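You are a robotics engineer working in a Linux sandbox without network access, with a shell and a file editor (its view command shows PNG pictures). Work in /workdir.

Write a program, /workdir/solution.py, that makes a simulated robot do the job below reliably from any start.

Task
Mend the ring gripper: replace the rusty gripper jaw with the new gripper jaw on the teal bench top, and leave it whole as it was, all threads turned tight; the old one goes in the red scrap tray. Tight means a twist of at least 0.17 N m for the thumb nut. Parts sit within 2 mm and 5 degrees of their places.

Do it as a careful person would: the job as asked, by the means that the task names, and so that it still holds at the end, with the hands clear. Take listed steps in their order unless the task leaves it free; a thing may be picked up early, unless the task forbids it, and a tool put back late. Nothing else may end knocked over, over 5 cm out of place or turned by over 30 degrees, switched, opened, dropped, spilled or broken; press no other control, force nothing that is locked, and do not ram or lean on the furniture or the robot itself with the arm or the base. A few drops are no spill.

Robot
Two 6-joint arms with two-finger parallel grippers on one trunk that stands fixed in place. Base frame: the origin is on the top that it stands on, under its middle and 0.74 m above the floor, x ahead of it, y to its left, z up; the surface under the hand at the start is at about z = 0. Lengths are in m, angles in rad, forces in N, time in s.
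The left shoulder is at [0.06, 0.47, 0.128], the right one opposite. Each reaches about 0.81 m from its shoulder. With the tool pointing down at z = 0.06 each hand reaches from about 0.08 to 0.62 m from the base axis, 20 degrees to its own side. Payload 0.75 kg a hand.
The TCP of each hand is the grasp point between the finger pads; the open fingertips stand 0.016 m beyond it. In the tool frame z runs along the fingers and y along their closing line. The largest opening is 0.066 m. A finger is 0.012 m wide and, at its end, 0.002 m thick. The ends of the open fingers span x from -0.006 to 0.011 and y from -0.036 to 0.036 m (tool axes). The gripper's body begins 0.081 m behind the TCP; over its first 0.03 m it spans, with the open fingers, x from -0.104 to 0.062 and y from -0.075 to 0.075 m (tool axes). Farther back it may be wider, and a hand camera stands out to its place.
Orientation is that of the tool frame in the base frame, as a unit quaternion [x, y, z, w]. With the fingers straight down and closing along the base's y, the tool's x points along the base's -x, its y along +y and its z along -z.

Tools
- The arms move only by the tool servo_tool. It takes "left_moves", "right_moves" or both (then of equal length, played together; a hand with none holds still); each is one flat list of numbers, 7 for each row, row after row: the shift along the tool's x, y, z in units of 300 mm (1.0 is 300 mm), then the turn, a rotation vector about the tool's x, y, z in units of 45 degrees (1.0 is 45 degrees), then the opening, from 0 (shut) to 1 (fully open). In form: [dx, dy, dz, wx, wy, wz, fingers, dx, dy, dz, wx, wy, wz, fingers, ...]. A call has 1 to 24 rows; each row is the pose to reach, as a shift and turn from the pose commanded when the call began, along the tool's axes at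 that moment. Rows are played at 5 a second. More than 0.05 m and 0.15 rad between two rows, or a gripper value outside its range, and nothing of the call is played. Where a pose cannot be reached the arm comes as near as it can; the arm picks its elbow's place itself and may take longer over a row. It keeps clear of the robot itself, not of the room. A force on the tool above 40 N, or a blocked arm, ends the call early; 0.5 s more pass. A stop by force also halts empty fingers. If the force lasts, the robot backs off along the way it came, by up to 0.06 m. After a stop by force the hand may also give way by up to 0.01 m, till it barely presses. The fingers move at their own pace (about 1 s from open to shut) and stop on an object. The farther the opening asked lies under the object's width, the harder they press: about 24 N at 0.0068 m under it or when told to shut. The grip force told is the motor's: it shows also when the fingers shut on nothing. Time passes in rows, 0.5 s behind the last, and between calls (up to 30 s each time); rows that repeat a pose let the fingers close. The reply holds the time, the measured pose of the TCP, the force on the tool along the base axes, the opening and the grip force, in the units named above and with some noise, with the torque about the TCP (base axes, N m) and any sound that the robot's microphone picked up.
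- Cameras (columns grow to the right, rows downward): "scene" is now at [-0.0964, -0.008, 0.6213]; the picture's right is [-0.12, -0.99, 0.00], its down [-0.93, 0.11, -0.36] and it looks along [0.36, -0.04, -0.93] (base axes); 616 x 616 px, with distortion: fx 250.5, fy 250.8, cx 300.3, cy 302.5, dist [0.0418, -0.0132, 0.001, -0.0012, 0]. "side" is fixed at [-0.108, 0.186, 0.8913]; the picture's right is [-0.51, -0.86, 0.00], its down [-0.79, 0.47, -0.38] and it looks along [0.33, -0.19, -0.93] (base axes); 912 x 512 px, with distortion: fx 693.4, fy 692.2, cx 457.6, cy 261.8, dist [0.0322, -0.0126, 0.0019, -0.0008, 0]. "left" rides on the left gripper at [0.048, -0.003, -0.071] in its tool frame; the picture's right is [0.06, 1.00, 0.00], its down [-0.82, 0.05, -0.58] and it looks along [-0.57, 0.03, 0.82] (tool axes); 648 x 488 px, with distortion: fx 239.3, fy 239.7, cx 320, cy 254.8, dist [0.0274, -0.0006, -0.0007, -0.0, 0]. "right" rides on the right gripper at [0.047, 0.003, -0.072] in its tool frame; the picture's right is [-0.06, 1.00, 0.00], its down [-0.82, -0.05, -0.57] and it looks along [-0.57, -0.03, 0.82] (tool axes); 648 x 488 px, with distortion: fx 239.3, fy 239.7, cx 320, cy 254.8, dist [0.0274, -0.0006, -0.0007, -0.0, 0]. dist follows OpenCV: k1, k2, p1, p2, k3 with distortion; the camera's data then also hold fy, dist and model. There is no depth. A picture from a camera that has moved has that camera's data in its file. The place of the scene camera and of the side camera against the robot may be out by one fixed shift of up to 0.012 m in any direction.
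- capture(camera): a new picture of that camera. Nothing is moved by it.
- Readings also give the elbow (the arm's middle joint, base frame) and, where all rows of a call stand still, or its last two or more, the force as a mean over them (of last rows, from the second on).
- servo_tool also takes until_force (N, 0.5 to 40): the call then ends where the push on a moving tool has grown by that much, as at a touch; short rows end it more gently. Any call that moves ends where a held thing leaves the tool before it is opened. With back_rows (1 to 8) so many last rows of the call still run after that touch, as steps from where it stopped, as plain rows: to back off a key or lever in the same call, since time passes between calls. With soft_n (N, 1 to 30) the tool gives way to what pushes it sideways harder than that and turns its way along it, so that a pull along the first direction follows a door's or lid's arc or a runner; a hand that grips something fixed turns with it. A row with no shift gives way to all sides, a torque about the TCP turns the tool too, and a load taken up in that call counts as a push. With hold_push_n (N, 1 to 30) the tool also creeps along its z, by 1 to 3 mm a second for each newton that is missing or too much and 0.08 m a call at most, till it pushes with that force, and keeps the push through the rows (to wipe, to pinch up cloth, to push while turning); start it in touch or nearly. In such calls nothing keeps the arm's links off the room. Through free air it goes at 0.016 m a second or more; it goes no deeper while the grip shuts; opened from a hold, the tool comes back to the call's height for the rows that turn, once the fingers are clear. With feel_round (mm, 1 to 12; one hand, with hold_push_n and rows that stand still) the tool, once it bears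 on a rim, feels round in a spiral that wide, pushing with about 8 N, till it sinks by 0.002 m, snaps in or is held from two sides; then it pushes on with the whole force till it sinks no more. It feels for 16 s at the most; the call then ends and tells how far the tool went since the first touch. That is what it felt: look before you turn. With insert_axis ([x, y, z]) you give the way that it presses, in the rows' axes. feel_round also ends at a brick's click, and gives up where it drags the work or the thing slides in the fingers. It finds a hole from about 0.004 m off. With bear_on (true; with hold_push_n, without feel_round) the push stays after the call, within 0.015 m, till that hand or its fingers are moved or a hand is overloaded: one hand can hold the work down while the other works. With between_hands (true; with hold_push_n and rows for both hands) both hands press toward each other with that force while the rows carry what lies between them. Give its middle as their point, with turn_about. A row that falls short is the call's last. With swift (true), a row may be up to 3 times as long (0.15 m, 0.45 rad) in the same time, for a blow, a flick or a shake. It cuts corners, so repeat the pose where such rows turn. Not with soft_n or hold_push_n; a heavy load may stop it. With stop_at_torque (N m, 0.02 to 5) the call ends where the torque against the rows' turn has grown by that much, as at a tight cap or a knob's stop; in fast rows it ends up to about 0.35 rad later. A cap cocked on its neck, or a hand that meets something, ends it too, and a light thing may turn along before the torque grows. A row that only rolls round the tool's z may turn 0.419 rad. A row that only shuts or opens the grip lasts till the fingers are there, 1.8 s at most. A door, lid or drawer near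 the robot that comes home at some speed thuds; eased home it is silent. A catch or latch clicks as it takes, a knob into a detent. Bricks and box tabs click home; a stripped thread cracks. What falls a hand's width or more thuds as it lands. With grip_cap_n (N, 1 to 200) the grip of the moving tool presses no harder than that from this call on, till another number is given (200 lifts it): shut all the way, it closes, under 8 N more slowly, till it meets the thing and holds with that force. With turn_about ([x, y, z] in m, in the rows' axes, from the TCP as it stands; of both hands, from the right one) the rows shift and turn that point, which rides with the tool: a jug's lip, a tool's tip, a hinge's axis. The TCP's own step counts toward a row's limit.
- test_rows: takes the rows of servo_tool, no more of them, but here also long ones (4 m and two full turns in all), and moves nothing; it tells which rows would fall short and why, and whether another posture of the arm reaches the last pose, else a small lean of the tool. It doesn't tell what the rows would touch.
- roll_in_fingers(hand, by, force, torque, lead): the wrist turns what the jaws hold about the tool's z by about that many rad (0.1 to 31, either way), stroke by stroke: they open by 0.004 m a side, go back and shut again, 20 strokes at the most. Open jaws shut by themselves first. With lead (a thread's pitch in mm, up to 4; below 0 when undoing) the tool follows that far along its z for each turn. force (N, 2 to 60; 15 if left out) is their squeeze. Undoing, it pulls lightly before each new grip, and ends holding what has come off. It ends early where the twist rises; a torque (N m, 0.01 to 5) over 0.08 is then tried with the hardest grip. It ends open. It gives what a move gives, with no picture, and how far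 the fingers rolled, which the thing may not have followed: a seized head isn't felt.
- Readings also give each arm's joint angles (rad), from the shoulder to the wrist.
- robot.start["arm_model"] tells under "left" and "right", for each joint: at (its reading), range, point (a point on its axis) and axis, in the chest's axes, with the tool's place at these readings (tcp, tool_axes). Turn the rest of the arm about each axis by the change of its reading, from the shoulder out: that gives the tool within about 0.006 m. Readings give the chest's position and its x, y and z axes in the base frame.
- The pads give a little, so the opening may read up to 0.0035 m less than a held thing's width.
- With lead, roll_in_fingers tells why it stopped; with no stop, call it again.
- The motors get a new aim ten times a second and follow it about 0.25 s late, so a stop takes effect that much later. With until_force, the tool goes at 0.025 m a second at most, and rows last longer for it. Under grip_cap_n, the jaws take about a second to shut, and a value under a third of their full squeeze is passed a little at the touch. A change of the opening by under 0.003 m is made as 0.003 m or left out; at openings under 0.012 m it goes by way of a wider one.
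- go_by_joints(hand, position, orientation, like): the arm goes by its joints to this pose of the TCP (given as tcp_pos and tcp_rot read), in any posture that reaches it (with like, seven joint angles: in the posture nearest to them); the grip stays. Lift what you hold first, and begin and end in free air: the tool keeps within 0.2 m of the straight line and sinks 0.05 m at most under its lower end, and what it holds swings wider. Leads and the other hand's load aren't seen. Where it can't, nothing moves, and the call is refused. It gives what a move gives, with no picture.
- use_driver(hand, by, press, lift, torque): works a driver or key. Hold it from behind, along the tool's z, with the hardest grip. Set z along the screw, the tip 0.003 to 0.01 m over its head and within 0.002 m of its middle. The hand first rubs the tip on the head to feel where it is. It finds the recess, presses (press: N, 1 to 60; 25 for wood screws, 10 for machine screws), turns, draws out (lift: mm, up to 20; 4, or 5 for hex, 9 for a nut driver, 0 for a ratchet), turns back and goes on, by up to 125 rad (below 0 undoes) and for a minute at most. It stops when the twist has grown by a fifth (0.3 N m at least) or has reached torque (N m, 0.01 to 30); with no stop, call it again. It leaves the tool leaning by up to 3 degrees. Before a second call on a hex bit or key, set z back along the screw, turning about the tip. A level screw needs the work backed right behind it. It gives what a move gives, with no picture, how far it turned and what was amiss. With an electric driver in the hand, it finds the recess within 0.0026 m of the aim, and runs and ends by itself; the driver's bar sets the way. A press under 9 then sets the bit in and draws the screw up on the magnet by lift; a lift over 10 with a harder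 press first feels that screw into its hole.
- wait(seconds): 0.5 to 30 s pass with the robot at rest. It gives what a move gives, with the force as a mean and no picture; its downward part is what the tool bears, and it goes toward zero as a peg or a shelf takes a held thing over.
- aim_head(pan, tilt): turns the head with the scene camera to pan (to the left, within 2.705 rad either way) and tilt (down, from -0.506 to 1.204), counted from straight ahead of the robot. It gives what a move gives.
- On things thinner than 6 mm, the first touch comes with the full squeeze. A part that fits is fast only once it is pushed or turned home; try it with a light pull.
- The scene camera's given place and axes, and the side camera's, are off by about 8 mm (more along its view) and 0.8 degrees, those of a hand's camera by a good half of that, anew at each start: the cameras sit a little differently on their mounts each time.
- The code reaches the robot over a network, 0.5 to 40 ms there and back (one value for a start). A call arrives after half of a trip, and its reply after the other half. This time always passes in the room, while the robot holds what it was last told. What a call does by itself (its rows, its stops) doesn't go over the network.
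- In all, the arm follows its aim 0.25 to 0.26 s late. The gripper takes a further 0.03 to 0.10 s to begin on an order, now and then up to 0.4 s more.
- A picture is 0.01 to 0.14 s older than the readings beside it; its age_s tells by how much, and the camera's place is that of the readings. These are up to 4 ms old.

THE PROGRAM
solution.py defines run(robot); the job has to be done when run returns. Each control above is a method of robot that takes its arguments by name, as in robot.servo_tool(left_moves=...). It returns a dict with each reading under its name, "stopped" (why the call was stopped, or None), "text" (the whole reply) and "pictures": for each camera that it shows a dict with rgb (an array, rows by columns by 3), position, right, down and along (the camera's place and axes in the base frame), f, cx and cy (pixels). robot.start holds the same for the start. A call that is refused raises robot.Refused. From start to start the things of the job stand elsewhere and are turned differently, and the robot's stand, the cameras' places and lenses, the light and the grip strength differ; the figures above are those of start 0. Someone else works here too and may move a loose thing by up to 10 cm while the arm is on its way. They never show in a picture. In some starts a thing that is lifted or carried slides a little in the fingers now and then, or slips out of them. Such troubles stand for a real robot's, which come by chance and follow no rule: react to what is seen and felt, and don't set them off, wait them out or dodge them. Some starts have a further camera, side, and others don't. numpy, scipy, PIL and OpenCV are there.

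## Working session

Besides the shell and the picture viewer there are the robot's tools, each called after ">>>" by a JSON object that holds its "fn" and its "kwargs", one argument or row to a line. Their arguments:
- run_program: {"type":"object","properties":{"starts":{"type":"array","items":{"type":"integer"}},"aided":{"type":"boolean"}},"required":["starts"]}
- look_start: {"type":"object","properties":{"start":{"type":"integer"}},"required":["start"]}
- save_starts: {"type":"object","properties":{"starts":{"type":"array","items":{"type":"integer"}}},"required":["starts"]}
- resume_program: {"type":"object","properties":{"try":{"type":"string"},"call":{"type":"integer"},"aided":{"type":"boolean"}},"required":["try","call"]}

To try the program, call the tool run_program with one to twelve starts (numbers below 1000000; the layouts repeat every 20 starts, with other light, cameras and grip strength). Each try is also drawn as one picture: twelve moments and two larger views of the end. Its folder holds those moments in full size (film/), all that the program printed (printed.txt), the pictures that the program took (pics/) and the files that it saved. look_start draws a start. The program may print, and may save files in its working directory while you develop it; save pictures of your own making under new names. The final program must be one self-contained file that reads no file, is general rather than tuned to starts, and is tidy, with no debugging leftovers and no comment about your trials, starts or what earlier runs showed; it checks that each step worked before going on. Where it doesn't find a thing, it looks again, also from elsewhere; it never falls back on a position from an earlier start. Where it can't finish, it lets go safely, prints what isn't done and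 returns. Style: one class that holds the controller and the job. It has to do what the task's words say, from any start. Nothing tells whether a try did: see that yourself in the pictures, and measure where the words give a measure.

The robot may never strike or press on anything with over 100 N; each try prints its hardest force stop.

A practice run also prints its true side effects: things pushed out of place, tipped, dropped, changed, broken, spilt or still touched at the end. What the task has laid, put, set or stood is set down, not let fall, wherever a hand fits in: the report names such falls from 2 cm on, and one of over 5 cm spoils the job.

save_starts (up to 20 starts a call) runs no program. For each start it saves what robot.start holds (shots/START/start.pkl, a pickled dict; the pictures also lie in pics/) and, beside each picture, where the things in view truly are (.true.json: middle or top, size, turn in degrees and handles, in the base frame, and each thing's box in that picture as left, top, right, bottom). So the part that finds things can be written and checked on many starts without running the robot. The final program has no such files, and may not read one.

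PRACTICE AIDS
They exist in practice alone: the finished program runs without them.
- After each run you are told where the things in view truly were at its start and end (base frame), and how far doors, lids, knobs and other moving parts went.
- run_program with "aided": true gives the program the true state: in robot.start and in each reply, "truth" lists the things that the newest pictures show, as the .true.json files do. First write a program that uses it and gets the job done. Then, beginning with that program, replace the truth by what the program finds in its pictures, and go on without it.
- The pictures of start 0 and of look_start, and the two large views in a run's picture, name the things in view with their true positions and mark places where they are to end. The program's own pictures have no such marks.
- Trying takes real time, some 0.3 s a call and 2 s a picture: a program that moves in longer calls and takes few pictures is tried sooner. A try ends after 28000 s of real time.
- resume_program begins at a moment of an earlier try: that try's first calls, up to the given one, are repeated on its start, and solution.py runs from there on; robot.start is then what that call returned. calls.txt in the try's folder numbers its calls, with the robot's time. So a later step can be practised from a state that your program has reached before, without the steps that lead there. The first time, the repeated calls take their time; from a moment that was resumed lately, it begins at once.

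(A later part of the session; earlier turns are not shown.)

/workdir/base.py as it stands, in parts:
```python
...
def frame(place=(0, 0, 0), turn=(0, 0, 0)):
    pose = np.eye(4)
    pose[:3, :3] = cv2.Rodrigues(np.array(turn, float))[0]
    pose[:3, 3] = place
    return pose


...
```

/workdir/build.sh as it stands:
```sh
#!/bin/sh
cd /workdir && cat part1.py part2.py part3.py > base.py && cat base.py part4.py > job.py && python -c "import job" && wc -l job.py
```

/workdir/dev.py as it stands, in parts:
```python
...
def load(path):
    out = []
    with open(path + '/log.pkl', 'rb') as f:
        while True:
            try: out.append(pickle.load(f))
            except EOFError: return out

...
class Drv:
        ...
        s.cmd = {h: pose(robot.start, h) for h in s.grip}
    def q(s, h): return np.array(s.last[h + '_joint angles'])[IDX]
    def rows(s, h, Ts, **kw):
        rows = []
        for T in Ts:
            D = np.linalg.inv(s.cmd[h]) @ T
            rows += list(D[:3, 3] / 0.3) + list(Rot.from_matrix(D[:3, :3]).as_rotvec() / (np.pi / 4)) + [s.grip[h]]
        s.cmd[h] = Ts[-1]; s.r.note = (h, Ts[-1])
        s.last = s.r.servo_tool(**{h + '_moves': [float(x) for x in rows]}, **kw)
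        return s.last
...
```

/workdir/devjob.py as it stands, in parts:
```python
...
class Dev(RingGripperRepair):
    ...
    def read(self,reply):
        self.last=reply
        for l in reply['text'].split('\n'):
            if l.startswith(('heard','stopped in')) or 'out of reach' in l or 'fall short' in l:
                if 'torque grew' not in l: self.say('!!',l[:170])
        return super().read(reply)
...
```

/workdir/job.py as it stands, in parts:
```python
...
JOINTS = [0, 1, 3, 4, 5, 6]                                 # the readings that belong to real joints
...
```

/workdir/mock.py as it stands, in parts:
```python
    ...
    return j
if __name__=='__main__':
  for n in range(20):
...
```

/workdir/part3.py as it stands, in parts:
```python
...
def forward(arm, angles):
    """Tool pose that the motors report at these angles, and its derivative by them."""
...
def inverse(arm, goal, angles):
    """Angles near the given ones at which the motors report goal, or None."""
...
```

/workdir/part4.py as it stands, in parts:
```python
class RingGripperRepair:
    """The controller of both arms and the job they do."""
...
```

View /workdir/runs/020_start7/film.png

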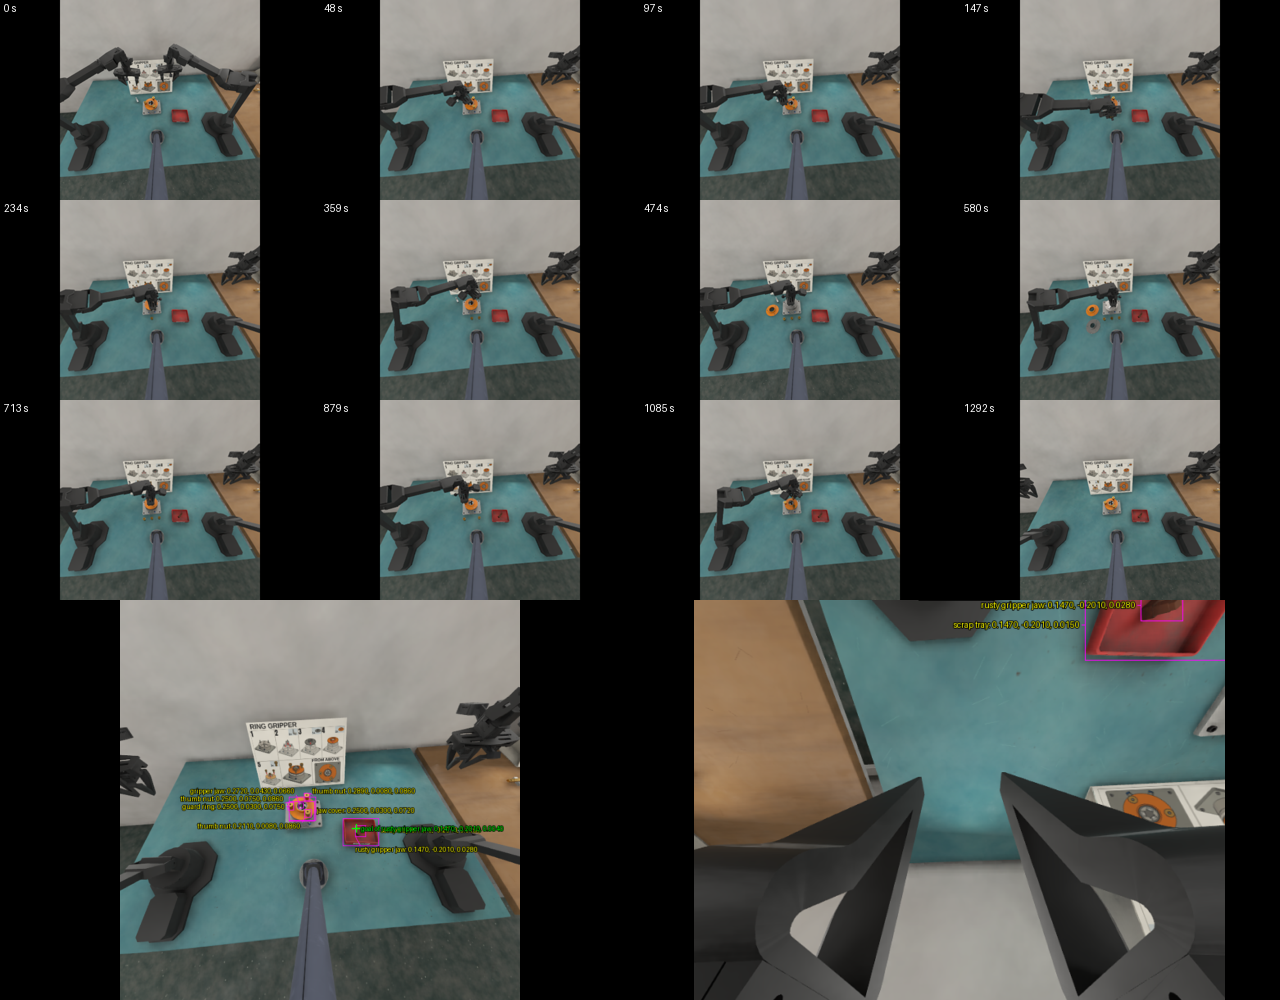

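```bash
cd /workdir; grep -E '==|TROUBLE|!!' runs/020_start7/trace.txt | cut -c1-150; sed -n 1,110p runs/020_start7/trace.txt | cut -c1-200
```

```text
   0    0.0 == find the ring gripper
  11   24.4 == True 11 calls 25 s
  11   24.4 == take off the thumb nut 1
 115  155.3 == True 104 calls 149 s
 115  155.3 == take off the thumb nut 2
 225  300.2 == True 110 calls 163 s
 225  300.2 == take off the thumb nut 3
 316  425.4 == True 91 calls 137 s
 316  425.4 == take off the guard ring
 351  460.4 == True 35 calls 37 s
 351  460.4 == take off the jaw cover
 381  488.6 == True 30 calls 33 s
 381  488.6 == find the rusty jaw
 384  492.0 == True 3 calls 4 s
 384  492.0 == put the rusty jaw in the tray
 427  546.1 == True 43 calls 57 s
 427  546.1 == fit the new jaw
 488  600.5 == True 61 calls 63 s
 488  600.5 == fit the jaw cover
 547  653.7 == True 59 calls 62 s
 547  653.7 == fit the guard ring
 651  730.9 == True 104 calls 102 s
 651  730.9 == screw on the thumb nut 1
 771  879.4 == True 120 calls 196 s
 771  879.4 == screw on the thumb nut 2
 910 1042.9 == True 139 calls 211 s
 910 1042.9 == screw on the thumb nut 3
1059 1213.6 == True 149 calls 223 s
1059 1213.6 == check the ring gripper
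1065 1225.0  TROUBLE Trouble('the ring gripper does not look whole')
1071 1236.9  TROUBLE Trouble('the ring gripper does not look whole')
1077 1248.7  TROUBLE Trouble('the ring gripper does not look whole')
1083 1260.4  TROUBLE Trouble('the ring gripper does not look whole')
1089 1272.2  TROUBLE Trouble('the ring gripper does not look whole')
1095 1283.9  TROUBLE Trouble('the ring gripper does not look whole')
1095 1283.9 == False 36 calls 64 s
1095 1283.9 == get the hands clear
1097 1292.3 == True 2 calls 6 s
   0    0.0 == find the ring gripper
   0    0.0 > prepare
   2    6.8  > survey
   3    6.8   > discover . scrap tray
   3    6.8    accept scrap tray True 0.83/87  at [-106.2 -230.5   -2.1    0.2   -0.    84.1] 
   3    6.8  > calibrate
   3    6.8   > travel [227.4  82.7 190. ]
   5   12.2   look#0 loc=True 0.84/623 corr [ 6.2  4.2  0.8  1.2  0.7 -3.2]
   5   12.2   > travel [243.3  46.  170. ]
   7   15.6   look#1 loc=True 0.84/621 corr [-0.1 -0.1 -0.2  0.3 -0.1 -0.1]
   7   15.6   > travel [243.3  46.  160. ]
   9   21.4   look#2 loc=True 0.87/616 corr [-0.4 -0.3 -0.3  0.1  0.2  0. ]
   9   21.4   > travel [199.6 147.  150. ]
  11   24.4   look#3 loc=True 0.83/601 corr [-0.7  0.  -0.1 -0.  -0.1 -0. ]
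  11   24.4 == True 11 calls 25 s
  11   24.4 == take off the thumb nut 1
  11   24.4 > take_off thumb nut 1
  11   24.4  > unscrew thumb nut 1
  11   24.4   > wrist_span thumb nut 1
  11   24.4    < [130. 460.]
  11   24.4   > reach_nut thumb nut 1 2.269
  12   26.3    > travel [251.   73.4 139. ]
  15   33.4    look#4 loc=True 0.83/521 corr [ 0.2 -0.1  0.1  0.2  0.1  0.1]
  15   33.4    > follow . thumb nut 1
  15   33.4     accept thumb nut 1 True 0.82/40 [-0.7  1.  -2.2  0.2  0.  -0. ] at [-0.2 46.  66.8  0.2  0.  -0. ] true-est [ 0.7 -1.   2.2] yaw -90.0 tilt 0
  19   36.6    look#5 loc=True 0.75/419 corr [-0.2 -0.2 -0.1  0.  -0.1 -0.1]
  19   36.6    < 0
  25   42.0   roll 0.80 tq -0.07 w 0.0206  tool [-2.7  0.4 35.6]
  32   48.8   roll 1.60 tq -0.07 w 0.0206  tool [-3.  -1.9 36.1]
  43   61.1   roll 5.76 tq -0.05 w 0.0204  tool [-0.3  0.4 34.5]
  48   71.4   roll 5.76 tq -0.03 w 0.0209  tool [-0.3  0.5 34.6]
  54   82.2   roll 5.76 tq -0.04 w 0.0206  tool [ 0.   0.7 35.1]
  65   96.6   roll 5.76 tq 0.0 w 0.0204  tool [-0.2  0.9 35.7]
  65   96.6   > comes_off thumb nut 1
  66   97.4    dip -8.0 moved [-0.   0.   0.2] F [  5.1 -13.7  -9.9] sag [-2. -8.  2.  9. -1. -4.] fr 17
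  66   97.4    < False
  77  111.8   roll 5.76 tq -0.07 w 0.0209  tool [-0.4  1.  36.3]
  77  111.8   > comes_off thumb nut 1
  78  112.6    dip -8.0 moved [-0.  -0.   0.2] F [  6.5 -14.4  -9.3] sag [-1. -8.  2.  8. -1. -6.] fr 17
  78  112.6    < False
  85  123.3   roll 3.62 tq -0.07 w 0.0209  tool [ 0.3 -0.1 36.8]
  85  123.3   > comes_off thumb nut 1
  86  124.0    dip -8.0 moved [-0.1  0.1  0.2] F [  6.3 -15.6  -9.2] sag [-1. -6.  1.  9.  1. -3.] fr 18
  86  124.0    < False
  95  135.9   roll 5.76 tq -0.03 w 0.0206  tool [-0.1  0.6 36.2]
  95  135.9   > comes_off thumb nut 1
  96  136.7    dip -8.0 moved [ 0.4 -0.1  5.9] F [ 3.1 -7.  -3.8] sag [-1. -7.  1.  7.  0. -2.] fr 18
  96  136.7    < True
  98  138.4   look#6 loc=True 0.74/431 corr [ 0.5  0.1 -0.1  0.   0.1 -0.1]
                load 0.58/25x37 held [ 6.8 -0.3 41.4] tilt [-5.6  0.4] to seat [ 1.3 -6.4 23.8 -6.  -0.9 -0.2] true-est [-1.1  4.6 -4.7] yaw 66.0 tilt 0
  98  138.4  > put_aside thumb nut 1
  99  138.4   > travel [142.7  30.5  91.9]
 103  144.6   look#7 loc=True 0.77/172 corr [-0.9 -0.2  0.5 -0.2 -0.   0. ]
                load 0.85/35x37 held [ 0.6 -0.2 46.8] tilt [-0.1  0.3] true-est [0.1 0.4 0.4] yaw -24.0 tilt 6
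 103  144.6   > set_down [140.  30.   0.]
 107  148.8    > land 0.0095
 108  149.5     dip 3.0 moved [ 0.1  0.7 -3.2] F [-2.9 10.8 -1. ] sag [ -2. -11.  -7.  14.   2.  -8.] fr 20
 109  150.2     dip 5.0 moved [ 0.3  0.7 -4.1] F [-1.5  9.4  0.7] sag [ -2. -11.  -7.  14.   2.  -8.] fr 20
 110  151.0     dip 7.0 moved [ 0.3  0.6 -4.1] F [-1.3  7.9  5. ] sag [ -2. -11.  -7.  14.   2.  -8.] fr 20
 111  151.7     dip 9.0 moved [ 0.3  0.5 -4.1] F [-1.5 11.5  6.2] sag [ -2. -11.  -7.  14.   2.  -8.] fr 20
 111  151.7     < True
 111  151.7   > leave thumb nut 1
 115  155.3    look#8 loc=True 0.80/350 corr [ 0.2  0.1 -0.6  0.1 -0.1 -0.1]
 115  155.3    > follow . thumb nut 1
 115  155.3     accept thumb nut 1 True 0.87/48 [ 0.3 -0.1 -1.7  0.   0.3 -0. ] at [-110.6    2.3   -1.8   -0.4    0.3  -90. ] true-est [ 0.4 -0.3  1.8] yaw -24.0 tilt 0
 115  155.3 == True 104 calls 149 s
 115  155.3 == take off the thumb nut 2
 115  155.3 > take_off thumb nut 2
 115  155.3  > unscrew thumb nut 2
 115  155.3   > wrist_span thumb nut 2
 115  155.3    < [120. 450.]
 115  155.3   > reach_nut thumb nut 2 2.094
 116  156.8    > travel [211.6   6.4 139. ]
 120  168.0    look#9 loc=True 0.81/460 corr [0.5 0.1 0.4 0.1 0.  0.2]
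 120  168.0    > follow . thumb nut 2
 120  168.0     accept thumb nut 2 True 0.82/40 [-0.7  0.9 -2.3  0.2  0.  -0. ] at [-39.8 -21.2  66.7   0.2   0.   -0. ] true-est [ 0.6 -0.4  2.3] yaw -90.0 tilt 0
 125  172.2    look#10 loc=True 0.73/314 corr [ 0.  -0.  -0.1 -0.1  0.1 -0.1]
 125  172.2    < 0
 134  179.4   roll 0.80 tq -0.06 w 0.0206  tool [-3.1  0.9 32.8]
 143  188.1   roll 1.60 tq -0.11 w 0.0206  tool [-2.7 -1.3 33.4]
 151  198.2   roll 5.76 tq -0.06 w 0.0206  tool [-0.   1.1 36.4]
 157  209.0   roll 5.76 tq -0.02 w 0.0209  tool [ 0.   1.2 35.6]
 166  222.1   roll 5.76 tq -0.05 w 0.0206  tool [-0.   1.2 36.1]
 174  234.4   roll 5.76 tq -0.04 w 0.0206  tool [-0.2  0.3 36.6]
 174  234.4   > comes_off thumb nut 2
 175  235.1    dip -8.0 moved [-0.1  0.   0.1] F [  7.3 -20.4  -4. ] sag [ -1. -10.   2.  10.  -0.  -1.] fr 20
 175  235.1    < False
 185  248.9   roll 5.76 tq -0.02 w 0.0209  tool [-0.1  1.4 34.8]
 185  248.9   > comes_off thumb nut 2
 186  249.7    dip -8.0 moved [-0.1  0.   0.2] F [  5.  -16.9  -9. ] sag [-1. -9. -1. 11.  1. -1.] fr 20
 186  249.7    < False
 194  260.9   roll 3.62 tq -0.03 w 0.0206  tool [ 0.6 -0.2 35. ]
 194  260.9   > comes_off thumb nut 2
 195  261.7    dip -8.0 moved [0.  0.  0.1] F [  5.3 -17.1  -0.8] sag [-1. -9. -1. 10. -0. -1.] fr 20
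 195  261.7    < False
 201  271.4   roll 5.76 tq 0.01 w 0.0206  tool [ 0.2  0.4 35.5]
 201  271.4   > comes_off thumb nut 2
 202  272.2    dip -8.0 moved [-0.4  0.2  5.9] F [ 2.3 -9.9 -2.2] sag [-1. -9. -1. 10. -1. -1.] fr 20
 202  272.2    < True
 204  273.9   look#11 loc=True 0.83/271 corr [ 0.  -0.  -0.5 -0.1 -0.  -0. ]
                load 0.73/30x1 held [ 0.1  0.1 30. ] tilt [0.3 0. ] to seat [-0.2 -0.5 33.6 -0.9  0.4  0.2] true-est [ 0.1 -0.2  1.4] yaw 63.0 tilt 1
 204  273.9  > put_aside thumb nut 2
 205  273.9   > travel [139.9 -29.7  80. ]
 211  288.4   look#12 loc=True 0.76/91 corr [ 0.   0.3 -1.   0.2 -0.2  0. ]
                load 0.73/30x1 held [-0.   0.1 30.3] tilt [-0.2 -0.1] true-est [ 0.3 -1.   2.2] yaw 107.0 tilt 0
 211  288.4   > set_down [140. -30.   0.]
 215  292.2    > land 0.0095
 216  292.9     dip 3.0 moved [ 0.   0.2 -1.2] F [-0.3  3.7  2.9] sag [  1. -13.  -6.  12.   0.   0.] fr 21
 217  293.6     dip 5.0 moved [ 0.   0.7 -4.8] F [-1.5  6.9  2.7] sag [  1. -13.  -6.  12.   0.   0.] fr 21
 218  294.4     dip 7.0 moved [-0.3  1.1 -6.8] F [-2.4 15.9  1.9] sag [  1. -13.  -6.  12.   0.   0.] fr 21
```

```bash
cd /workdir && awk '$1>=316 && $1<=660' runs/020_start7/trace.txt > /dev/null; sed -n '/== take off the guard ring/,/== screw on the thumb nut 1/p' runs/020_start7/trace.txt | grep -v '> follow\|> travel' | sed 's/  */ /g; s/ sag .*//' | cut -c1-170
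```

```text
 316 425.4 == take off the guard ring
 316 425.4 > take_off guard ring
 316 425.4 > fetch guard ring
 320 432.8 look#19 loc=True 0.86/513 corr [ 0.4 -0.6 0.3 0.1 -0. -0.1]
 325 437.8 look#20 loc=True 0.83/404 corr [-0.3 0.2 -0. 0. 0. -0.1]
 334 445.6 look#21 loc=True 0.78/199 corr [ 0. 0.2 0.2 -0.2 -0. 0.1]
 load 0.74/112x1 held [ 2.8 0.1 23. ] tilt [-0.4 -0.2] to seat [ 0.7 -0.1 24.5 0.2 -0.2 -0.1] true-est [ 0.3 0.1 -0.5] yaw -90.0 tilt 0
 334 445.6 > put_aside guard ring
 339 449.8 look#22 loc=True 0.74/315 corr [-0.5 0.8 -0.4 -0. 0. 0.1]
 load 0.82/124x1 held [ 2.9 0.2 23. ] tilt [-0.5 -0.1] true-est [ 0.4 -0.1 -0.6] yaw -90.0 tilt 0
 339 449.8 > set_down [240. 200. 0.]
 343 454.0 > land 0.0095
 344 454.8 dip 3.0 moved [-0.3 0.9 -2.7] F [-1.5 3.3 4.7]
 345 455.5 dip 5.0 moved [-0.3 0.9 -3.1] F [-2.4 3.8 10. ]
 346 456.2 dip 7.0 moved [-0.5 0.8 -3.3] F [-6.2 7.6 10.3]
 347 457.0 dip 9.0 moved [-0.4 0.8 -3.3] F [-4.8 4.5 16.7]
 347 457.0 < True
 347 457.0 > leave guard ring
 351 460.4 look#23 loc=True 0.74/324 corr [ 0. 0.1 -0.3 0. 0.1 -0.1]
 351 460.4 accept guard ring True 0.98/204 [-0.1 0.2 -0. 0.1 0.2 -0.3] at [-11.5 172.6 -0.1 -0.1 0. -0.3] true-est [ 0.1 -0.5 0.1] yaw -90.0 tilt 0
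 351 460.4 == True 35 calls 37 s
 351 460.4 == take off the jaw cover
 351 460.4 > take_off jaw cover
 351 460.4 > fetch jaw cover
 355 464.8 look#24 loc=True 0.80/404 corr [ 0.1 -0.8 0.3 0.2 -0.1 0. ]
 360 468.8 look#25 loc=True 0.68/267 corr [-0.1 -0.2 -0.1 -0.1 -0. -0.1]
 364 473.5 look#26 loc=True 0.75/124 corr [ 0.2 0.1 0.3 -0.1 0. 0.2]
 load 0.74/107x1 held [ 3.3 0.2 22.9] tilt [-0.2 0. ] to seat [-0.4 -0.2 19.3 0.3 0.1 0.4] true-est [ 0.4 0.2 -0.3] yaw -90.0 tilt 0
 364 473.5 > put_aside jaw cover
 369 478.1 look#27 loc=False 0.68/15 corr [ 0. 0. 0. 0. -0. 0.]
 load 0.72/105x1 held [ 3.2 0.2 23. ] tilt [-0.2 -0. ] true-est [ 0.4 0.6 -0.1] yaw -90.0 tilt 0
 369 478.1 > set_down [100. 180. 0.]
 373 482.0 > land 0.0095
 374 482.8 dip 3.0 moved [-0.1 0.7 -2.3] F [-0.6 4.6 2.6]
 375 483.5 dip 5.0 moved [ 0.1 0.6 -3.1] F [-1.4 5.5 4.7]
 376 484.2 dip 7.0 moved [ 0.1 0.5 -3.2] F [-1.1 8.2 9.2]
 377 485.0 dip 9.0 moved [ 0.1 0.5 -3.2] F [-2.5 11.3 13.2]
 377 485.0 < True
 377 485.0 > leave jaw cover
 381 488.6 look#28 loc=True 0.87/72 corr [-0.5 0.3 -0.2 0.1 0. -0.1]
 381 488.6 accept jaw cover True 0.91/192 [-0.9 0.5 -0.2 -0.1 0.1 -0.8] at [-151.3 152.6 0. -0.1 0. -0.3] true-est [ 0.7 -0.1 -0. ] yaw -90.0 tilt 0
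 381 488.6 == True 30 calls 33 s
 381 488.6 == find the rusty jaw
 381 488.6 > find_rust
 381 488.6 > visit [251.2 27.6 60. ] 0
 384 492.0 look#29 loc=True 0.83/530 corr [ 0.6 0. 0.3 -0. -0.1 0. ]
 384 492.0 == True 3 calls 4 s
 384 492.0 == put the rusty jaw in the tray
 384 492.0 > scrap
 384 492.0 > bring rusty jaw .
 384 492.0 > fetch rusty jaw .
 385 496.4 > calibrate
 387 500.6 look#30 loc=True 0.78/540 corr [-0.9 -0.7 1.2 1.8 0.9 2.4]
 389 503.9 look#31 loc=True 0.80/577 corr [-0. -0.1 0.2 -0.3 0. -0.1]
 391 509.8 look#32 loc=True 0.83/577 corr [ 0. -0.4 -0.2 -0.1 -0.1 0. ]
 393 512.7 look#33 loc=True 0.81/505 corr [-0.7 0.7 0.3 -0.1 0.2 0. ]
 396 515.8 look#34 loc=True 0.79/434 corr [ 0.1 -0.5 0. 0. -0.1 -0.1]
 402 520.8 look#35 loc=True 0.69/312 corr [ 0.1 0.2 0.1 0.2 -0. 0.1]
 410 528.4 look#36 loc=True 0.74/199 corr [-0. 0. -0.3 -0. 0.1 -0.2]
 load 0.86/74x1 held [ 5.3 0.1 28.7] tilt [-1.1 0. ] to seat [-0.4 -1. 17.1 -2.5 0.5 -0. ] true-est [ 0.2 -0.5 1.9] yaw -90.0 tilt 1
 414 535.1 look#37 loc=False 0.00/0 corr [ 0. 0. 0. 0. -0. -0.]
 load 0.97/84x37 held [ 5.4 0.1 32.3] tilt [0.8 0. ] true-est [-2.1 0.8 0.5] yaw 129.0 tilt 2
 414 535.1 accept scrap tray True 0.90/37 [ 2.3 0.7 1.5 0.3 0.2 -0. ] at [-104. -229.8 -0.6 0.6 -0. 84.1] true-est [-1.3 -0.1 0.6] yaw -96.0 tilt 0
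 414 535.1 > set_down [ 147.3 -202.2 3.4]
 418 539.4 > land 0.0095
 419 540.1 dip 3.0 moved [-0.3 -0.2 -2.6] F [-2.3 -3.9 2.3]
 420 540.9 dip 5.0 moved [-0.3 -0.1 -2.7] F [-2.9 -7.5 9.3]
 421 541.6 dip 7.0 moved [-0.2 0. -2.7] F [ -4.4 -11.6 13.4]
 422 542.3 dip 9.0 moved [-0.1 0.1 -2.7] F [ -5.7 -12.1 17.5]
 422 542.3 < True
 423 542.3 look#38 loc=False 0.00/0 corr [ 0. 0. 0. 0. -0. 0.]
 load 0.80/70x1 held [ 5.3 0.1 31.9] tilt [1.3 0. ] true-est [-1.2 0.1 0. ] yaw 129.0 tilt 0
 423 542.3 accept scrap tray True 1.00/32 [ 0.4 0. 0.1 0.1 -0.2 -0.1] at [-103.6 -229.8 -0.5 0.5 -0.3 84. ] true-est [-1.7 -0.1 0.5] yaw -96.0 tilt 0
 423 542.3 > leave rusty jaw
 427 546.1 look#39 loc=False 0.00/0 corr [ 0. 0. 0. 0. 0. -0.]
 427 546.1 accept rusty jaw True 0.87/104 [-0.3 0.2 -0.3 0.1 0.3 -0.5] at [-104.5 -229.8 3.7 0.6 0.1 128.3] true-est [-0.9 -0.2 0.3] yaw 129.0 tilt 0
 427 546.1 == True 43 calls 57 s
 427 546.1 == fit the new jaw
 427 546.1 > fit new jaw
 427 546.1 > bring new jaw .
 427 546.1 > fetch new jaw .
 427 546.1 > find new jaw
 430 550.4 > visit [332.6 160.6 15. ]
 433 554.6 look#40 loc=True 0.86/75 corr [ 0.2 0.6 0.3 0.1 -0. -0. ]
 433 554.6 > discover . new jaw
 433 554.6 accept new jaw True 0.83/113 at [ 76. 131.1 0.7 -0. -0.7 -156.2] true-est [-0.7 -1. -0.7] yaw -156.0 tilt 0
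 437 560.2 look#41 loc=True 0.86/32 corr [ 0.1 -0.2 -0.4 0. 0. 0.1]
 437 560.2 accept new jaw True 0.89/108 [-0. -0. -0.1 0.6 -0.5 -0.1] at [ 75.9 131. 0.6 0.7 0. -156.3] true-est [-0.5 -0.7 -0.6] yaw -156.0 tilt 0
 443 565.0 look#42 loc=True 0.64/18 corr [-0.2 -0.1 0.1 -0. 0. -0. ]
 443 565.0 accept new jaw True 0.92/109 [-0.1 0.3 -0.2 0. 0.1 0.4] at [ 75.8 131.3 0.4 0.6 0.1 -155.9] true-est [-0.4 -1. -0.4] yaw -156.0 tilt 0
 446 568.9 look#43 loc=True 0.76/25 corr [-0.1 0.1 0.1 -0. -0. -0. ]
 load 0.80/69x1 held [ 6.1 -0. 27. ] tilt [-0. -0.1] true-est [ 0. -0.3 -0.8] yaw -156.0 tilt 0
 446 568.9 > insert new jaw [251. 2.1 42. ]
 450 574.4 look#44 loc=True 0.84/203 corr [ 0. -0.4 -0.1 -0.1 -0.1 -0. ]
 load 0.87/74x1 held [ 6.1 0.2 27.7] tilt [-2. -0.] to seat [-1.7 1.2 37.5 -1.9 -0.1 -0.5] true-est [-0.2 -0.5 0.5] yaw -90.0 tilt 0
 453 577.5 > line_up [251. 2.1 49.6]
 454 577.5 look#45 loc=True 0.78/206 corr [ 0.1 -0.2 -0.1 0. -0. -0. ]
 load 0.75/64x1 held [ 6.3 -0.1 27.6] tilt [-2.4 0.1] to seat [-0.4 -0.4 10.1 -0.5 -0.4 0.1] true-est [-0.4 -0.3 0.9] yaw -90.0 tilt 2
 461 581.9 look#46 loc=True 0.74/190 corr [-0.2 -0.3 0.2 0. 0.1 -0. ]
 load 0.74/60x1 held [ 6.1 -0.1 27.6] tilt [-2.1 0.2] to seat [-0.7 -0.2 7.6 -0.2 -0.5 -0. ] true-est [-0.1 -0.3 0.4] yaw -90.0 tilt 1
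 465 584.2 look#47 loc=True 0.76/199 corr [ 0.2 0.3 -0. 0.1 -0.1 -0. ]
 load 0.71/61x1 held [ 6.3 0.3 27.8] tilt [-2.8 0. ] to seat [ 0.1 -0.1 9.7 -1. -0.6 -0.7] true-est [ 0.2 -0.8 1.3] yaw -90.0 tilt 1
 467 585.0 look#48 loc=True 0.75/199 corr [ 0.1 -0. 0. -0.1 0.1 0. ]
 load 0.72/61x1 held [ 6.3 0.3 27.7] tilt [-2.7 -0.1] to seat [ 0.2 -0.3 10. -0.9 -0.6 -0.3] true-est [ 0. -0.5 1. ] yaw -90.0 tilt 1
 467 585.0 > land 0.006
 468 585.8 dip 3.0 moved [-0.1 -0.6 -0.5] F [-1.6 6.5 0.3]
 469 586.5 dip 5.0 moved [-0.2 -0.5 -2.4] F [-4.5 11.1 0.2]
 470 587.3 dip 7.0 moved [-0.1 -0.7 -2.4] F [-6.3 13.6 1.1]
 470 587.3 < True
 471 588.0 dip -3.5 moved [ 0.1 -0.4 2.7] F [ 1.9 -5. -5.6]
 471 588.0 > line_up [251. 2.1 49.6]
 472 588.0 look#49 loc=True 0.79/206 corr [-0.5 -0. -0.1 0.1 0. 0.1]
 load 0.74/63x1 held [ 6.2 -0.2 27.6] tilt [-2.4 0.3] to seat [ 0.3 -1.3 10.4 -0.4 -0.9 0.4] true-est [ 0.1 -0.4 1.7] yaw -89.0 tilt 1
 477 591.0 look#50 loc=True 0.75/196 corr [ 0.1 -0. 0.3 0.1 -0.1 -0.1]
 load 0.72/62x1 held [ 6.3 0.1 27.6] tilt [-2.6 0.1] to seat [ 0.3 -0.5 10.6 -0.3 -0.8 -0.4] true-est [ 0.1 -0.2 0.4] yaw -90.0 tilt 2
 477 591.0 > land 0.006
 478 591.8 dip 3.0 moved [-0.3 0.3 -2.4] F [-1.4 3.3 2. ]
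 479 592.5 dip 5.0 moved [-0.6 0.5 -4.6] F [-1.9 3.6 2.4]
 480 593.2 dip 7.0 moved [-0.7 0.6 -6. ] F [-3.1 8.5 0.8]
 480 593.2 < False
 480 593.2 > set_down [251. 2.1 42. ]
 481 594.6 > land 0.0095
 482 595.3 dip 3.0 moved [ 0.2 0.3 -2.5] F [-5.3 11.4 -0.9]
 483 596.1 dip 5.0 moved [ 0.3 0.2 -2.4] F [-4.3 13. 0.6]
 484 596.8 dip 7.0 moved [ 0.3 0.1 -2.4] F [-3.7 10.4 4.5]
 484 596.8 < True
 484 596.8 > leave new jaw
 488 600.5 look#51 loc=True 0.77/358 corr [ 0. 0.1 0.1 -0.1 0.1 0.1]
 488 600.5 accept new jaw True 0.82/92 [ 0.4 -1.1 0.6 -0. -0.2 0.6] at [ -0.2 -26.1 42.7 0.3 0.3 -89.4] true-est [-0.1 0.3 -0.7] yaw -90.0 tilt 0
 488 600.5 == True 61 calls 63 s
 488 600.5 == fit the jaw cover
 488 600.5 > fit jaw cover
 488 600.5 > bring jaw cover .
 488 600.5 > fetch jaw cover .
 494 611.0 look#52 loc=True 0.87/45 corr [-0.1 0.7 -0.1 0.1 0.2 -0.1]
 494 611.0 accept jaw cover True 0.94/193 [ 0. -0.1 -0.3 0. -0.2 0.1] at [-151.3 152.5 -0.2 -0.1 -0.1 -0.2] true-est [ 0.8 -0. 0.2] yaw -90.0 tilt 0
 500 615.9 look#53 loc=True 0.77/37 corr [-0.3 -0.1 -0. -0.1 0. -0.1]
 500 615.9 accept jaw cover True 0.78/138 [-0.2 -0. 0.1 -0.1 0.2 -0.2] at [-151.4 152.4 -0.1 -0.2 0.1 -0.4] true-est [ 0.9 -0. 0.1] yaw -90.0 tilt 0
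 503 620.1 look#54 loc=False 0.87/13 corr [ 0. 0. 0. -0. 0. -0.]
 load 0.73/106x1 held [ 2.3 0.1 23.4] tilt [0.6 0.2] true-est [1. 0.5 0.5] yaw -91.0 tilt 1
 503 620.1 > insert jaw cover [251.2 27.6 60. ]
 507 624.6 look#55 loc=True 0.70/123 corr [ 1.4 -0.3 0.5 0. 0.1 0.2]
 load 0.77/113x1 held [ 2.4 0. 23.4] tilt [0.5 0.1] to seat [-0.1 -1. 41.6 0.2 0.4 -0.4] true-est [-1. 0. -0.6] yaw -90.0 tilt 0
 509 627.2 > line_up [251.2 27.6 76.8]
 510 627.2 look#56 loc=True 0.70/130 corr [-0.4 0.3 -0.1 0.1 -0.3 -0.1]
 load 0.74/106x1 held [ 2.4 0.1 23.4] tilt [0.5 0.1] to seat [-1.2 0.7 17. -0.1 -0.3 0.1] true-est [ 0.3 0.3 -0. ] yaw -90.0 tilt 0
 517 631.8 look#57 loc=True 0.65/110 corr [ 0.2 0. -0. -0.1 0.1 0.1]
 load 0.77/112x1 held [ 2.4 0.1 23.4] tilt [0.5 0.1] to seat [ 0.1 -0.7 19. -0.6 -0.6 0.2] true-est [ 0. -0.4 0. ] yaw -90.0 tilt 1
 524 636.2 look#58 loc=True 0.62/105 corr [-0.2 -0. 0.1 -0.1 0. -0.1]
 load 0.76/109x1 held [ 2.4 0.1 23.4] tilt [0.5 0.2] to seat [-1.2 -0.9 20.9 -1. -0.3 -0.3] true-est [ 0.2 -0.2 0.1] yaw -90.0 tilt 1
 531 640.7 look#59 loc=True 0.66/113 corr [-0. 0.1 0.4 0. -0. 0.2]
 load 0.77/111x1 held [ 2.4 0.1 23.4] tilt [0.5 0.1] to seat [-0. -0.4 19.6 -1.2 -0.8 0.3] true-est [ 0.2 0.2 -0.6] yaw -90.0 tilt 1
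 537 645.2 > land 0.006
 538 645.9 dip 3.0 moved [ 0.5 -0.1 -3.5] F [-0.2 0.2 4.2]
 539 646.7 dip 5.0 moved [-0. 0.6 -8.2] F [-5.1 12. -2.6]
 539 646.7 < False
 539 646.7 > set_down [251.2 27.6 60. ]
 540 647.8 > land 0.0095
 541 648.5 dip 3.0 moved [ 0.4 0.3 -1.4] F [-3.8 8. 2.4]
 542 649.3 dip 5.0 moved [ 0.4 0.3 -1.6] F [-3.2 5.8 4. ]
 543 650.0 dip 7.0 moved [ 0.5 0.2 -1.7] F [-6.2 13.9 5.3]
 543 650.0 < True
 543 650.0 > leave jaw cover
 547 653.7 look#60 loc=True 0.82/250 corr [-0.2 -0.6 -0.7 0.1 -0. -0.2]
 547 653.7 accept jaw cover True 0.80/146 [-0.1 -0.5 -0.6 -0.2 -0.4 0.7] at [ 0.4 0.3 60. -0. -0.2 0.7] true-est [-0.3 -0.4 0. ] yaw -90.0 tilt 0
 547 653.7 == True 59 calls 62 s
 547 653.7 == fit the guard ring
 547 653.7 > fit guard ring
 547 653.7 > bring guard ring .
 547 653.7 > fetch guard ring .
 550 657.2 look#61 loc=True 0.73/333 corr [ 0. 0.8 -0.2 -0. -0. 0. ]
 550 657.2 accept guard ring True 0.97/206 [-0. -0.1 0.1 0.2 -0.1 0. ] at [-11.5 172.4 0. 0. -0.1 -0.3] true-est [ 0.1 -0.3 -0. ] yaw -90.0 tilt 0
 556 662.1 look#62 loc=True 0.79/157 corr [-0.2 0.2 -0.2 0.1 0.1 0.1]
 556 662.1 accept guard ring True 0.86/166 [-0.3 0.2 -0.1 -0. 0.1 0.1] at [-11.7 172.6 -0.1 -0. 0. -0.2] true-est [ 0.4 -0.5 0.1] yaw -90.0 tilt 0
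 565 670.8 look#63 loc=True 0.74/235 corr [-0.1 -0. -0.2 -0.1 0. -0.1]
 load 0.87/134x1 held [ 4.4 0. 22.8] tilt [-0.7 0.1] true-est [-0.2 -0.6 0.7] yaw -90.0 tilt 0
 565 670.8 > insert guard ring [251.2 27.6 65. ]
 568 674.2 look#64 loc=True 0.72/191 corr [-0.1 -0.4 1. 0. -0.1 -0. ]
 load 0.73/112x1 held [ 4.3 0. 22.9] tilt [-0.8 0.1] to seat [-1. 1.2 36.5 0.9 0.2 -0.1] true-est [ 0. -0.1 -0.5] yaw -90.0 tilt 1
 570 676.1 > line_up [251.2 27.6 84. ]
 571 676.1 look#65 loc=True 0.70/176 corr [ 0.1 -0. 0. -0. 0. -0. ]
 load 0.79/121x1 held [ 4.3 0. 22.9] tilt [-0.9 0.1] to seat [ 0.2 -1. 20.5 -0.2 -0.4 0. ] true-est [-0.2 -0.1 -0.5] yaw -90.0 tilt 0
 578 680.6 look#66 loc=True 0.74/177 corr [-0. -0.2 -0.2 -0.1 0.1 -0.1]
 load 0.78/120x1 held [ 4.3 0.1 22.9] tilt [-0.8 0.1] to seat [ 1.2 -1.6 22.1 -0.9 -0.1 -0.4] true-est [-0.2 -0.5 -0.1] yaw -90.0 tilt 1
 585 685.1 look#67 loc=True 0.77/193 corr [-0.1 0.1 0.2 0. -0.1 0.1]
 load 0.79/122x1 held [ 4.3 0.1 22.9] tilt [-0.9 0.1] to seat [ 0. 0. 22.9 -0.6 0.1 0.1] true-est [-0. -0.1 0.1] yaw -90.0 tilt 1
 592 689.6 look#68 loc=True 0.81/189 corr [ 0.1 0.1 -0.1 0. 0. -0. ]
 load 0.79/121x1 held [ 4.3 0. 22.9] tilt [-0.8 0. ] to seat [ 1. -1.8 23.4 -1.2 -0.2 0.2] true-est [ 0. -0.4 -0.4] yaw -90.0 tilt 1
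 598 694.1 > land 0.006
 599 694.9 dip 3.0 moved [ 0.1 0.2 -5.2] F [-4.7 10.1 -0.8]
 600 695.7 dip 5.0 moved [-0. -0. -6.8] F [-2.2 5.1 1.6]
 600 695.7 < False
 601 696.8 > line_up [251.2 27.6 76.8]
 602 696.8 look#69 loc=True 0.79/209 corr [ 0.1 -0.2 -0.3 0.1 0. -0.2]
 load 0.84/118x1 held [ 4.3 0. 23. ] tilt [-0.8 0.1] to seat [-0.4 -0.8 13.3 -0.2 -0. -0.3] true-est [ 0.4 -0.3 -0.3] yaw -90.0 tilt 0
 609 701.3 look#70 loc=True 0.79/208 corr [-0.2 -0.1 0. -0.1 0.1 0.1]
 load 0.79/112x1 held [ 4.3 0. 23. ] tilt [-0.9 0. ] to seat [-0.5 -0.7 14.1 -0.2 -0.3 0.1] true-est [ 0.5 -0.4 -0.1] yaw -90.0 tilt 1
 616 705.8 look#71 loc=True 0.73/192 corr [ 0. -0.1 -0.2 0. -0.1 0.2]
 load 0.84/120x1 held [ 4.3 0.1 22.9] tilt [-0.9 0. ] to seat [ 0. 0. 15.6 -0.1 -0.6 -0. ] true-est [ 0.1 -0. 0.4] yaw -90.0 tilt 1
 623 710.3 look#72 loc=True 0.77/204 corr [-0. 0.1 0.1 0. -0. -0. ]
 load 0.83/118x1 held [ 4.3 0. 22.9] tilt [-0.9 0. ] to seat [ 0.3 -0.4 13.6 -0. -0.5 -0.5] true-est [-0.2 0.4 0.4] yaw -90.0 tilt 0
 629 714.9 > land 0.006
 630 715.6 dip 3.0 moved [ 0.7 0.1 -3.6] F [-3.2 6.3 1.6]
 631 716.4 dip 5.0 moved [ 0.4 -0.2 -4.5] F [-5.6 14.9 0.7]
 632 717.1 dip 7.0 moved [ 0.4 -0.2 -4.5] F [-4.4 13.1 3.6]
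 633 717.8 dip 9.0 moved [ 0.4 -0.2 -4.4] F [-7.9 15.5 4.1]
 633 717.8 < True
 634 718.8 dip -3.5 moved [-0.1 -0.6 2.2] F [ 1.7 -5.6 -5.4]
 634 718.8 > line_up [251.2 27.6 76.8]
 635 718.8 look#73 loc=True 0.70/187 corr [ 0.1 0.1 -0.8 0. -0.1 -0.1]
 load 0.84/118x1 held [ 4.4 0. 22.9] tilt [-1.1 0. ] to seat [ 0.5 -1.5 12.7 0.1 -0.3 -0.3] true-est [0.5 0.5 0.3] yaw -90.0 tilt 0
 640 721.8 look#74 loc=True 0.71/189 corr [-0. 0. 1.1 -0.1 0.1 -0. ]
 load 0.81/116x1 held [ 4.4 0. 22.9] tilt [-1.1 0. ] to seat [-0.2 -0.2 14.8 0.1 -0.1 -0.1] true-est [0.2 0.2 0.2] yaw -90.0 tilt 0
 640 721.8 > land 0.006
 641 722.6 dip 3.0 moved [ 0.8 -0.1 -3.9] F [-3.1 7.1 0.8]
 642 723.3 dip 5.0 moved [ 0.9 -0.3 -4.4] F [-1.1 1.5 3.4]
 643 724.0 dip 7.0 moved [ 1. -0. -8.4] F [-3.4 8. 0.5]
 643 724.0 < False
 643 724.0 > set_down [251.2 27.6 65. ]
 644 725.2 > land 0.0095
 645 726.0 dip 3.0 moved [ 0.4 0.1 -1.8] F [-0.8 3.7 3.2]
 646 726.7 dip 5.0 moved [ 0.4 0.1 -2.1] F [-4.3 7.2 4. ]
 647 727.5 dip 7.0 moved [ 0.4 -0. -2.2] F [-5. 13.2 4.5]
 647 727.5 < True
 647 727.5 > leave guard ring
 651 730.9 look#75 loc=True 0.80/297 corr [-0.1 -0.1 -0.2 0. 0.1 0. ]
 651 730.9 accept guard ring True 0.93/165 [-0.2 0.3 -0.4 -0.1 0.2 -0.5] at [ 0.4 -0.4 65. -0.1 -0.1 -0.4] true-est [-0.4 0.4 -0. ] yaw -90.0 tilt 0
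 651 730.9 == True 104 calls 102 s
 651 730.9 == screw on the thumb nut 1
```

```bash
cd /workdir && cat > an24.py <<'EOF'
from devjob import *
from dev import load
import sys
def replay(run,hand):
    L=load('runs/'+run)
    class R: start=L[0][2]
    j=RingGripperRepair(R);arm=[a for a in j.arms if a.hand==hand][0];n=0;out=[]
    for kind,kw,r,_ in L[1:]:
        if kind=='mark': continue
        n+=1
        if kind!='servo_tool': continue
        q0=arm.angles;a0=arm.aim;j.read(r)
        if hand+'_moves' not in kw: continue
        rows=np.reshape(kw[hand+'_moves'],(-1,7));P=forward(arm,a0)[0];a=a0
        for row in rows:
            a=inverse(arm,P@frame(row[:3]*.3,row[3:6]*np.pi/4),a)
        arm.aim=arm.angles if r['stopped'] else a
        out.append((n,len(rows),a0,a,q0,arm.angles,np.array(r[hand+'_joint angles'])[JOINTS],r['time_s']))
    return out
if __name__=='__main__':
    out=replay('020_start7','left');pickle.dump(out,open('replay.pkl','wb'))
    for n,k,a0,a,q0,q,enc,t in out:
        if 509<=n<=540 or 570<=n<=600: print(n,k,'daim',((a-a0)*1e3).round().astype(int),'dq',((q-q0)*1e3).round(1),'slack',((a-q)*1e3).round(1))
EOF
python an24.py
```

```text
509 5 daim [  0  42  27  -2 -35   1] dq [  1.9   4.3  37.4  -2.6 -47.2   2.8] slack [ 3.2 12.1  2.9  6.4 -2.5  7.3]
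511 1 daim [  0 -41   0  -4  -8   0] dq [ 0.9  0.4 -0.2 -3.6 -3.   1.8] slack [  2.4 -29.6   3.1   6.4  -7.1   5.5]
512 1 daim [ 0 -4  0 -2  0  0] dq [-0.1 -2.3  2.9 -0.9 -2.3  0.1] slack [  2.5 -31.5   0.2   5.1  -4.7   5.4]
513 1 daim [ 0 -3  0  0 -4  0] dq [ 0.2 -1.   1.  -0.9 -1.8  0.4] slack [  2.2 -33.7  -0.7   6.   -7.3   4.9]
514 1 daim [ 0 -4  0  0  0  0] dq [-0.8  1.4 -5.1  1.9  2.8 -1.3] slack [  3.  -39.    4.4   4.1 -10.1   6.2]
515 1 daim [  0   0   0   0   0 -10] dq [ 0.5 -0.7 -0.2 -2.6 -0.2 -5.9] slack [  2.5 -38.3   4.6   6.7 -10.    2.1]
516 1 daim [ 0  0  0  0  0 12] dq [ 0.  -0.7 -0.6  1.8  0.5  6.6] slack [  2.5 -37.7   5.2   4.9 -10.5   7.9]
518 1 daim [  0   0   0   0  14 -11] dq [-0.4 -1.8  0.6 -0.7 -0.7 -5.8] slack [  2.9 -35.9   4.6   5.7   3.8   2.4]
519 1 daim [0 0 0 0 2 0] dq [-0.1 -0.4  0.3  0.   0.1 -0.1] slack [  3.  -35.5   4.3   5.6   5.3   2.5]
520 1 daim [0 0 0 0 0 8] dq [-0.5 -0.5 -0.5  0.4 11.7  5. ] slack [  3.4 -35.    4.8   5.2  -6.4   5.4]
521 1 daim [ 0  0  0  7 -9 -9] dq [ 1.2 -1.6  2.2 -1.5 -8.7 -1.3] slack [  2.3 -33.3   2.6  13.9  -6.5  -2.2]
522 1 daim [ 0  0  0  0 -3  0] dq [ 0.1  0.2 -0.9  0.1  0.8 -2.8] slack [  2.2 -33.5   3.5  13.8 -10.    0.6]
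523 1 daim [ 0  0  0  0 -1  0] dq [-0.6 -0.1 -1.2  7.5 -2.  -1. ] slack [  2.8 -33.4   4.7   6.3  -8.6   1.6]
525 1 daim [ 0 45  0 -6  0 11] dq [-0.7  1.1  1.7 -3.7 -5.6  5.9] slack [ 3.5 10.7  3.   4.4 -3.   6.3]
526 1 daim [ 0  0  0  0 10  0] dq [0.4 3.1 0.9 0.7 2.3 0.3] slack [3.1 7.6 2.  3.8 4.7 6. ]
527 1 daim [ 0  0  0 -2  0  0] dq [-0.5  0.8 -0.6  0.9  1.7 -0.7] slack [3.6 6.9 2.7 1.  3.  6.7]
528 1 daim [ 0  0  0 -1  0  0] dq [ 0.2  1.8 -1.4 -5.8  6.5  0.1] slack [ 3.4  5.   4.1  6.1 -3.5  6.6]
529 1 daim [  0 -45   0   5  -9   0] dq [ 0.7 -9.3  4.2  1.3 -6.5  1.8] slack [  2.7 -30.9  -0.2   9.8  -6.4   4.8]
530 1 daim [ 0 45  0  0 -4  0] dq [ -0.2  -0.8   6.7   1.2 -13.   -0.4] slack [ 3.  15.2 -6.8  8.7  2.4  5.2]
532 1 daim [  0   0   0   0   0 -12] dq [-0.8  5.8 -1.2  2.5  5.4 -5.8] slack [ 3.8  9.4 -5.6  6.1 -2.9 -1.1]
533 1 daim [  0 -45   0   0  -1   0] dq [ 1.2 -0.5  0.2 -2.7 -0.7 -1. ] slack [  2.7 -35.3  -5.9   8.9  -3.   -0.1]
534 1 daim [ 0 -3  0  0 -2  0] dq [-0.5 -0.6 -3.1  3.8  2.1 -1.5] slack [  3.1 -37.4  -2.8   5.1  -7.2   1.3]
535 1 daim [ 0  0  0 -3  0  0] dq [ 0.2 -1.3  1.6 -5.5 -2.3  1.6] slack [  2.9 -36.1  -4.3   7.1  -5.   -0.3]
536 1 daim [0 0 0 0 0 8] dq [-0.3 -1.9  1.5  1.1 -2.2 -0.6] slack [  3.2 -34.2  -5.8   6.1  -2.7   8.5]
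537 1 daim [0 0 0 0 0 1] dq [ 0.2 -0.5 -0.8 -0.   1.4  0.2] slack [  3.1 -33.6  -5.    6.1  -4.1   9.3]
538 1 daim [-2 52  2  2  3 -5] dq [-1.9  7.7 -0.7  2.6 -1.5 -2.5] slack [ 2.7 11.2 -2.1  5.6  0.7  6.8]
539 1 daim [0 4 0 0 0 0] dq [ 0.7 10.5 -1.  -0.7  4.   3.7] slack [ 2.   4.9 -1.1  6.3 -3.3  3.1]
540 3 daim [ -6  16  21   8 -30  -7] dq [ -1.7  11.7  13.7   3.6 -22.5  -2.5] slack [ -2.1   9.1   6.4  10.9 -10.6  -1.8]
570 2 daim [ -2  -1  24   2 -23  -3] dq [ -0.7  -0.3  25.7   0.  -25.4  -0.8] slack [ -1.7 -28.2   6.8  13.6  -9.   -8.1]
572 1 daim [ 0  0  0  0 12  0] dq [-0.9 -0.5  4.4  3.4  3.4 -3.1] slack [ -0.8 -27.7   2.4  10.2  -0.6  -5. ]
573 1 daim [  0  -4   0  -5 -14   0] dq [-2.5 -0.5 -0.1 -2.2 -4.9 -9.1] slack [  1.7 -31.1   2.4   7.   -9.5   4.1]
574 1 daim [ 0 -2  0 10  0  6] dq [-0.7 -1.7  0.2  6.7 -3.5  3.4] slack [  2.4 -31.9   2.2  10.6  -5.9   6.5]
575 1 daim [0 0 0 0 9 2] dq [ 0.2 -2.3 -0.7  1.8  2.1  4.1] slack [  2.2 -29.6   2.9   8.8   0.6   4.2]
576 1 daim [ 0  0  0 -4  2  0] dq [ 0.5 -0.9  0.5 -1.4  7.5  2.2] slack [  1.7 -28.7   2.4   6.2  -4.8   2. ]
577 1 daim [  0   0   0  -1 -11 -11] dq [ -0.7   0.4  -1.7  -2.8 -10.5  -7.1] slack [  2.4 -29.2   4.1   7.7  -5.4  -2.1]
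579 1 daim [ 0  0  0  5 11 13] dq [ 0.3 -1.6  2.4  4.2  3.8  4.9] slack [  2.1 -27.6   1.7   9.    1.8   6.3]
580 1 daim [ 0  0  0 -5  0  0] dq [-0.8 -0.  -0.7  2.7  1.8 -0. ] slack [  2.9 -27.6   2.4   1.5   0.    6.3]
581 1 daim [ 0  0  0 -2  0  0] dq [ 0.4 -1.1  1.4 -7.3 -1.6  0.8] slack [  2.4 -26.5   0.9   7.1   1.7   5.6]
582 1 daim [0 0 0 5 0 0] dq [-0.1 -0.4  0.3  0.   0.1 -0.1] slack [  2.5 -26.1   0.6  11.7   1.6   5.7]
583 1 daim [0 0 0 2 0 0] dq [ 0.   0.5 -1.6  2.7  2.1 -0.6] slack [  2.5 -26.6   2.2  11.   -0.5   6.3]
584 1 daim [0 0 0 0 0 0] dq [-0.1 -0.3  0.5  0.  -0.2 -0.1] slack [  2.6 -26.3   1.6  11.   -0.3   6.7]
586 1 daim [  0   0   0   0   0 -11] dq [ 1.  -0.7  0.8  2.  -0.9 -6.6] slack [  1.6 -25.6   0.8   9.    0.6   2.1]
587 1 daim [ 0  0  0 -6  0 12] dq [-0.   0.5 -1.3 -3.2  4.2 10.7] slack [  1.7 -26.1   2.1   5.8  -3.6   3.5]
588 1 daim [ 0 43  0  0 -7 -9] dq [-0.8  3.3  2.4 -0.9 -3.  -6.3] slack [ 2.5 13.2 -0.2  6.7 -7.3  1.3]
589 1 daim [ 0  0  0  6 -4  0] dq [-0.2  4.8 -1.2  4.4  1.  -1.2] slack [  2.7   8.3   0.9   8.5 -12.2   2.5]
590 1 daim [  0 -45   0  -5  -2   0] dq [ 0.  -0.4 -0.5 -4.3 -3.7 -0.4] slack [  2.6 -36.3   1.4   8.  -10.4   2.9]
591 1 daim [ 0 -3  0  4  0  6] dq [ 0.1 -8.9  0.1  1.6 -7.3  6.8] slack [  2.6 -30.2   1.3  10.4  -3.2   1.9]
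593 1 daim [ 0 47  0  0 10  0] dq [-0.3  2.2 -0.1  7.1  3.6 -2. ] slack [ 2.9 14.8  1.5  3.3  3.2  3.9]
594 1 daim [ 0  0  0 -1  3  0] dq [-0.1  0.4  3.3 -0.2  0.8 -0.1] slack [ 3.  14.5 -1.9  2.3  5.3  4. ]
595 1 daim [ 0  0  0 -3  0  0] dq [ 0.6  1.8 -0.8 -7.6  2.1  2.4] slack [ 2.5 12.6 -1.1  6.9  3.2  1.6]
596 1 daim [  0   0   0   4 -13  -7] dq [-0.6  2.6 -0.  -0.6 -4.3 -6.1] slack [ 3.1 10.  -1.1 11.7 -5.7  1.2]
597 1 daim [  0 -46   0   3  12   0] dq [ 1.9 -3.6  1.1  2.6  3.5  1.3] slack [  1.1 -32.   -2.3  12.    2.9  -0.1]
598 1 daim [  0   0   0  -9 -12   9] dq [ 0.5  0.1 -2.2 -5.6  0.   6. ] slack [  0.6 -32.1  -0.1   9.1  -9.2   3.2]
599 1 daim [ 2 52 -2  1  6 -2] dq [-0.5 11.1 -0.3  0.4 -0.   0.8] slack [ 3.1  9.3 -2.1  9.9 -2.9  0.6]
600 1 daim [0 4 0 0 0 0] dq [ 0.   3.1  0.4  0.8 -1.6 -0.2] slack [ 3.1 10.4 -2.4  9.  -1.3  0.9]
```

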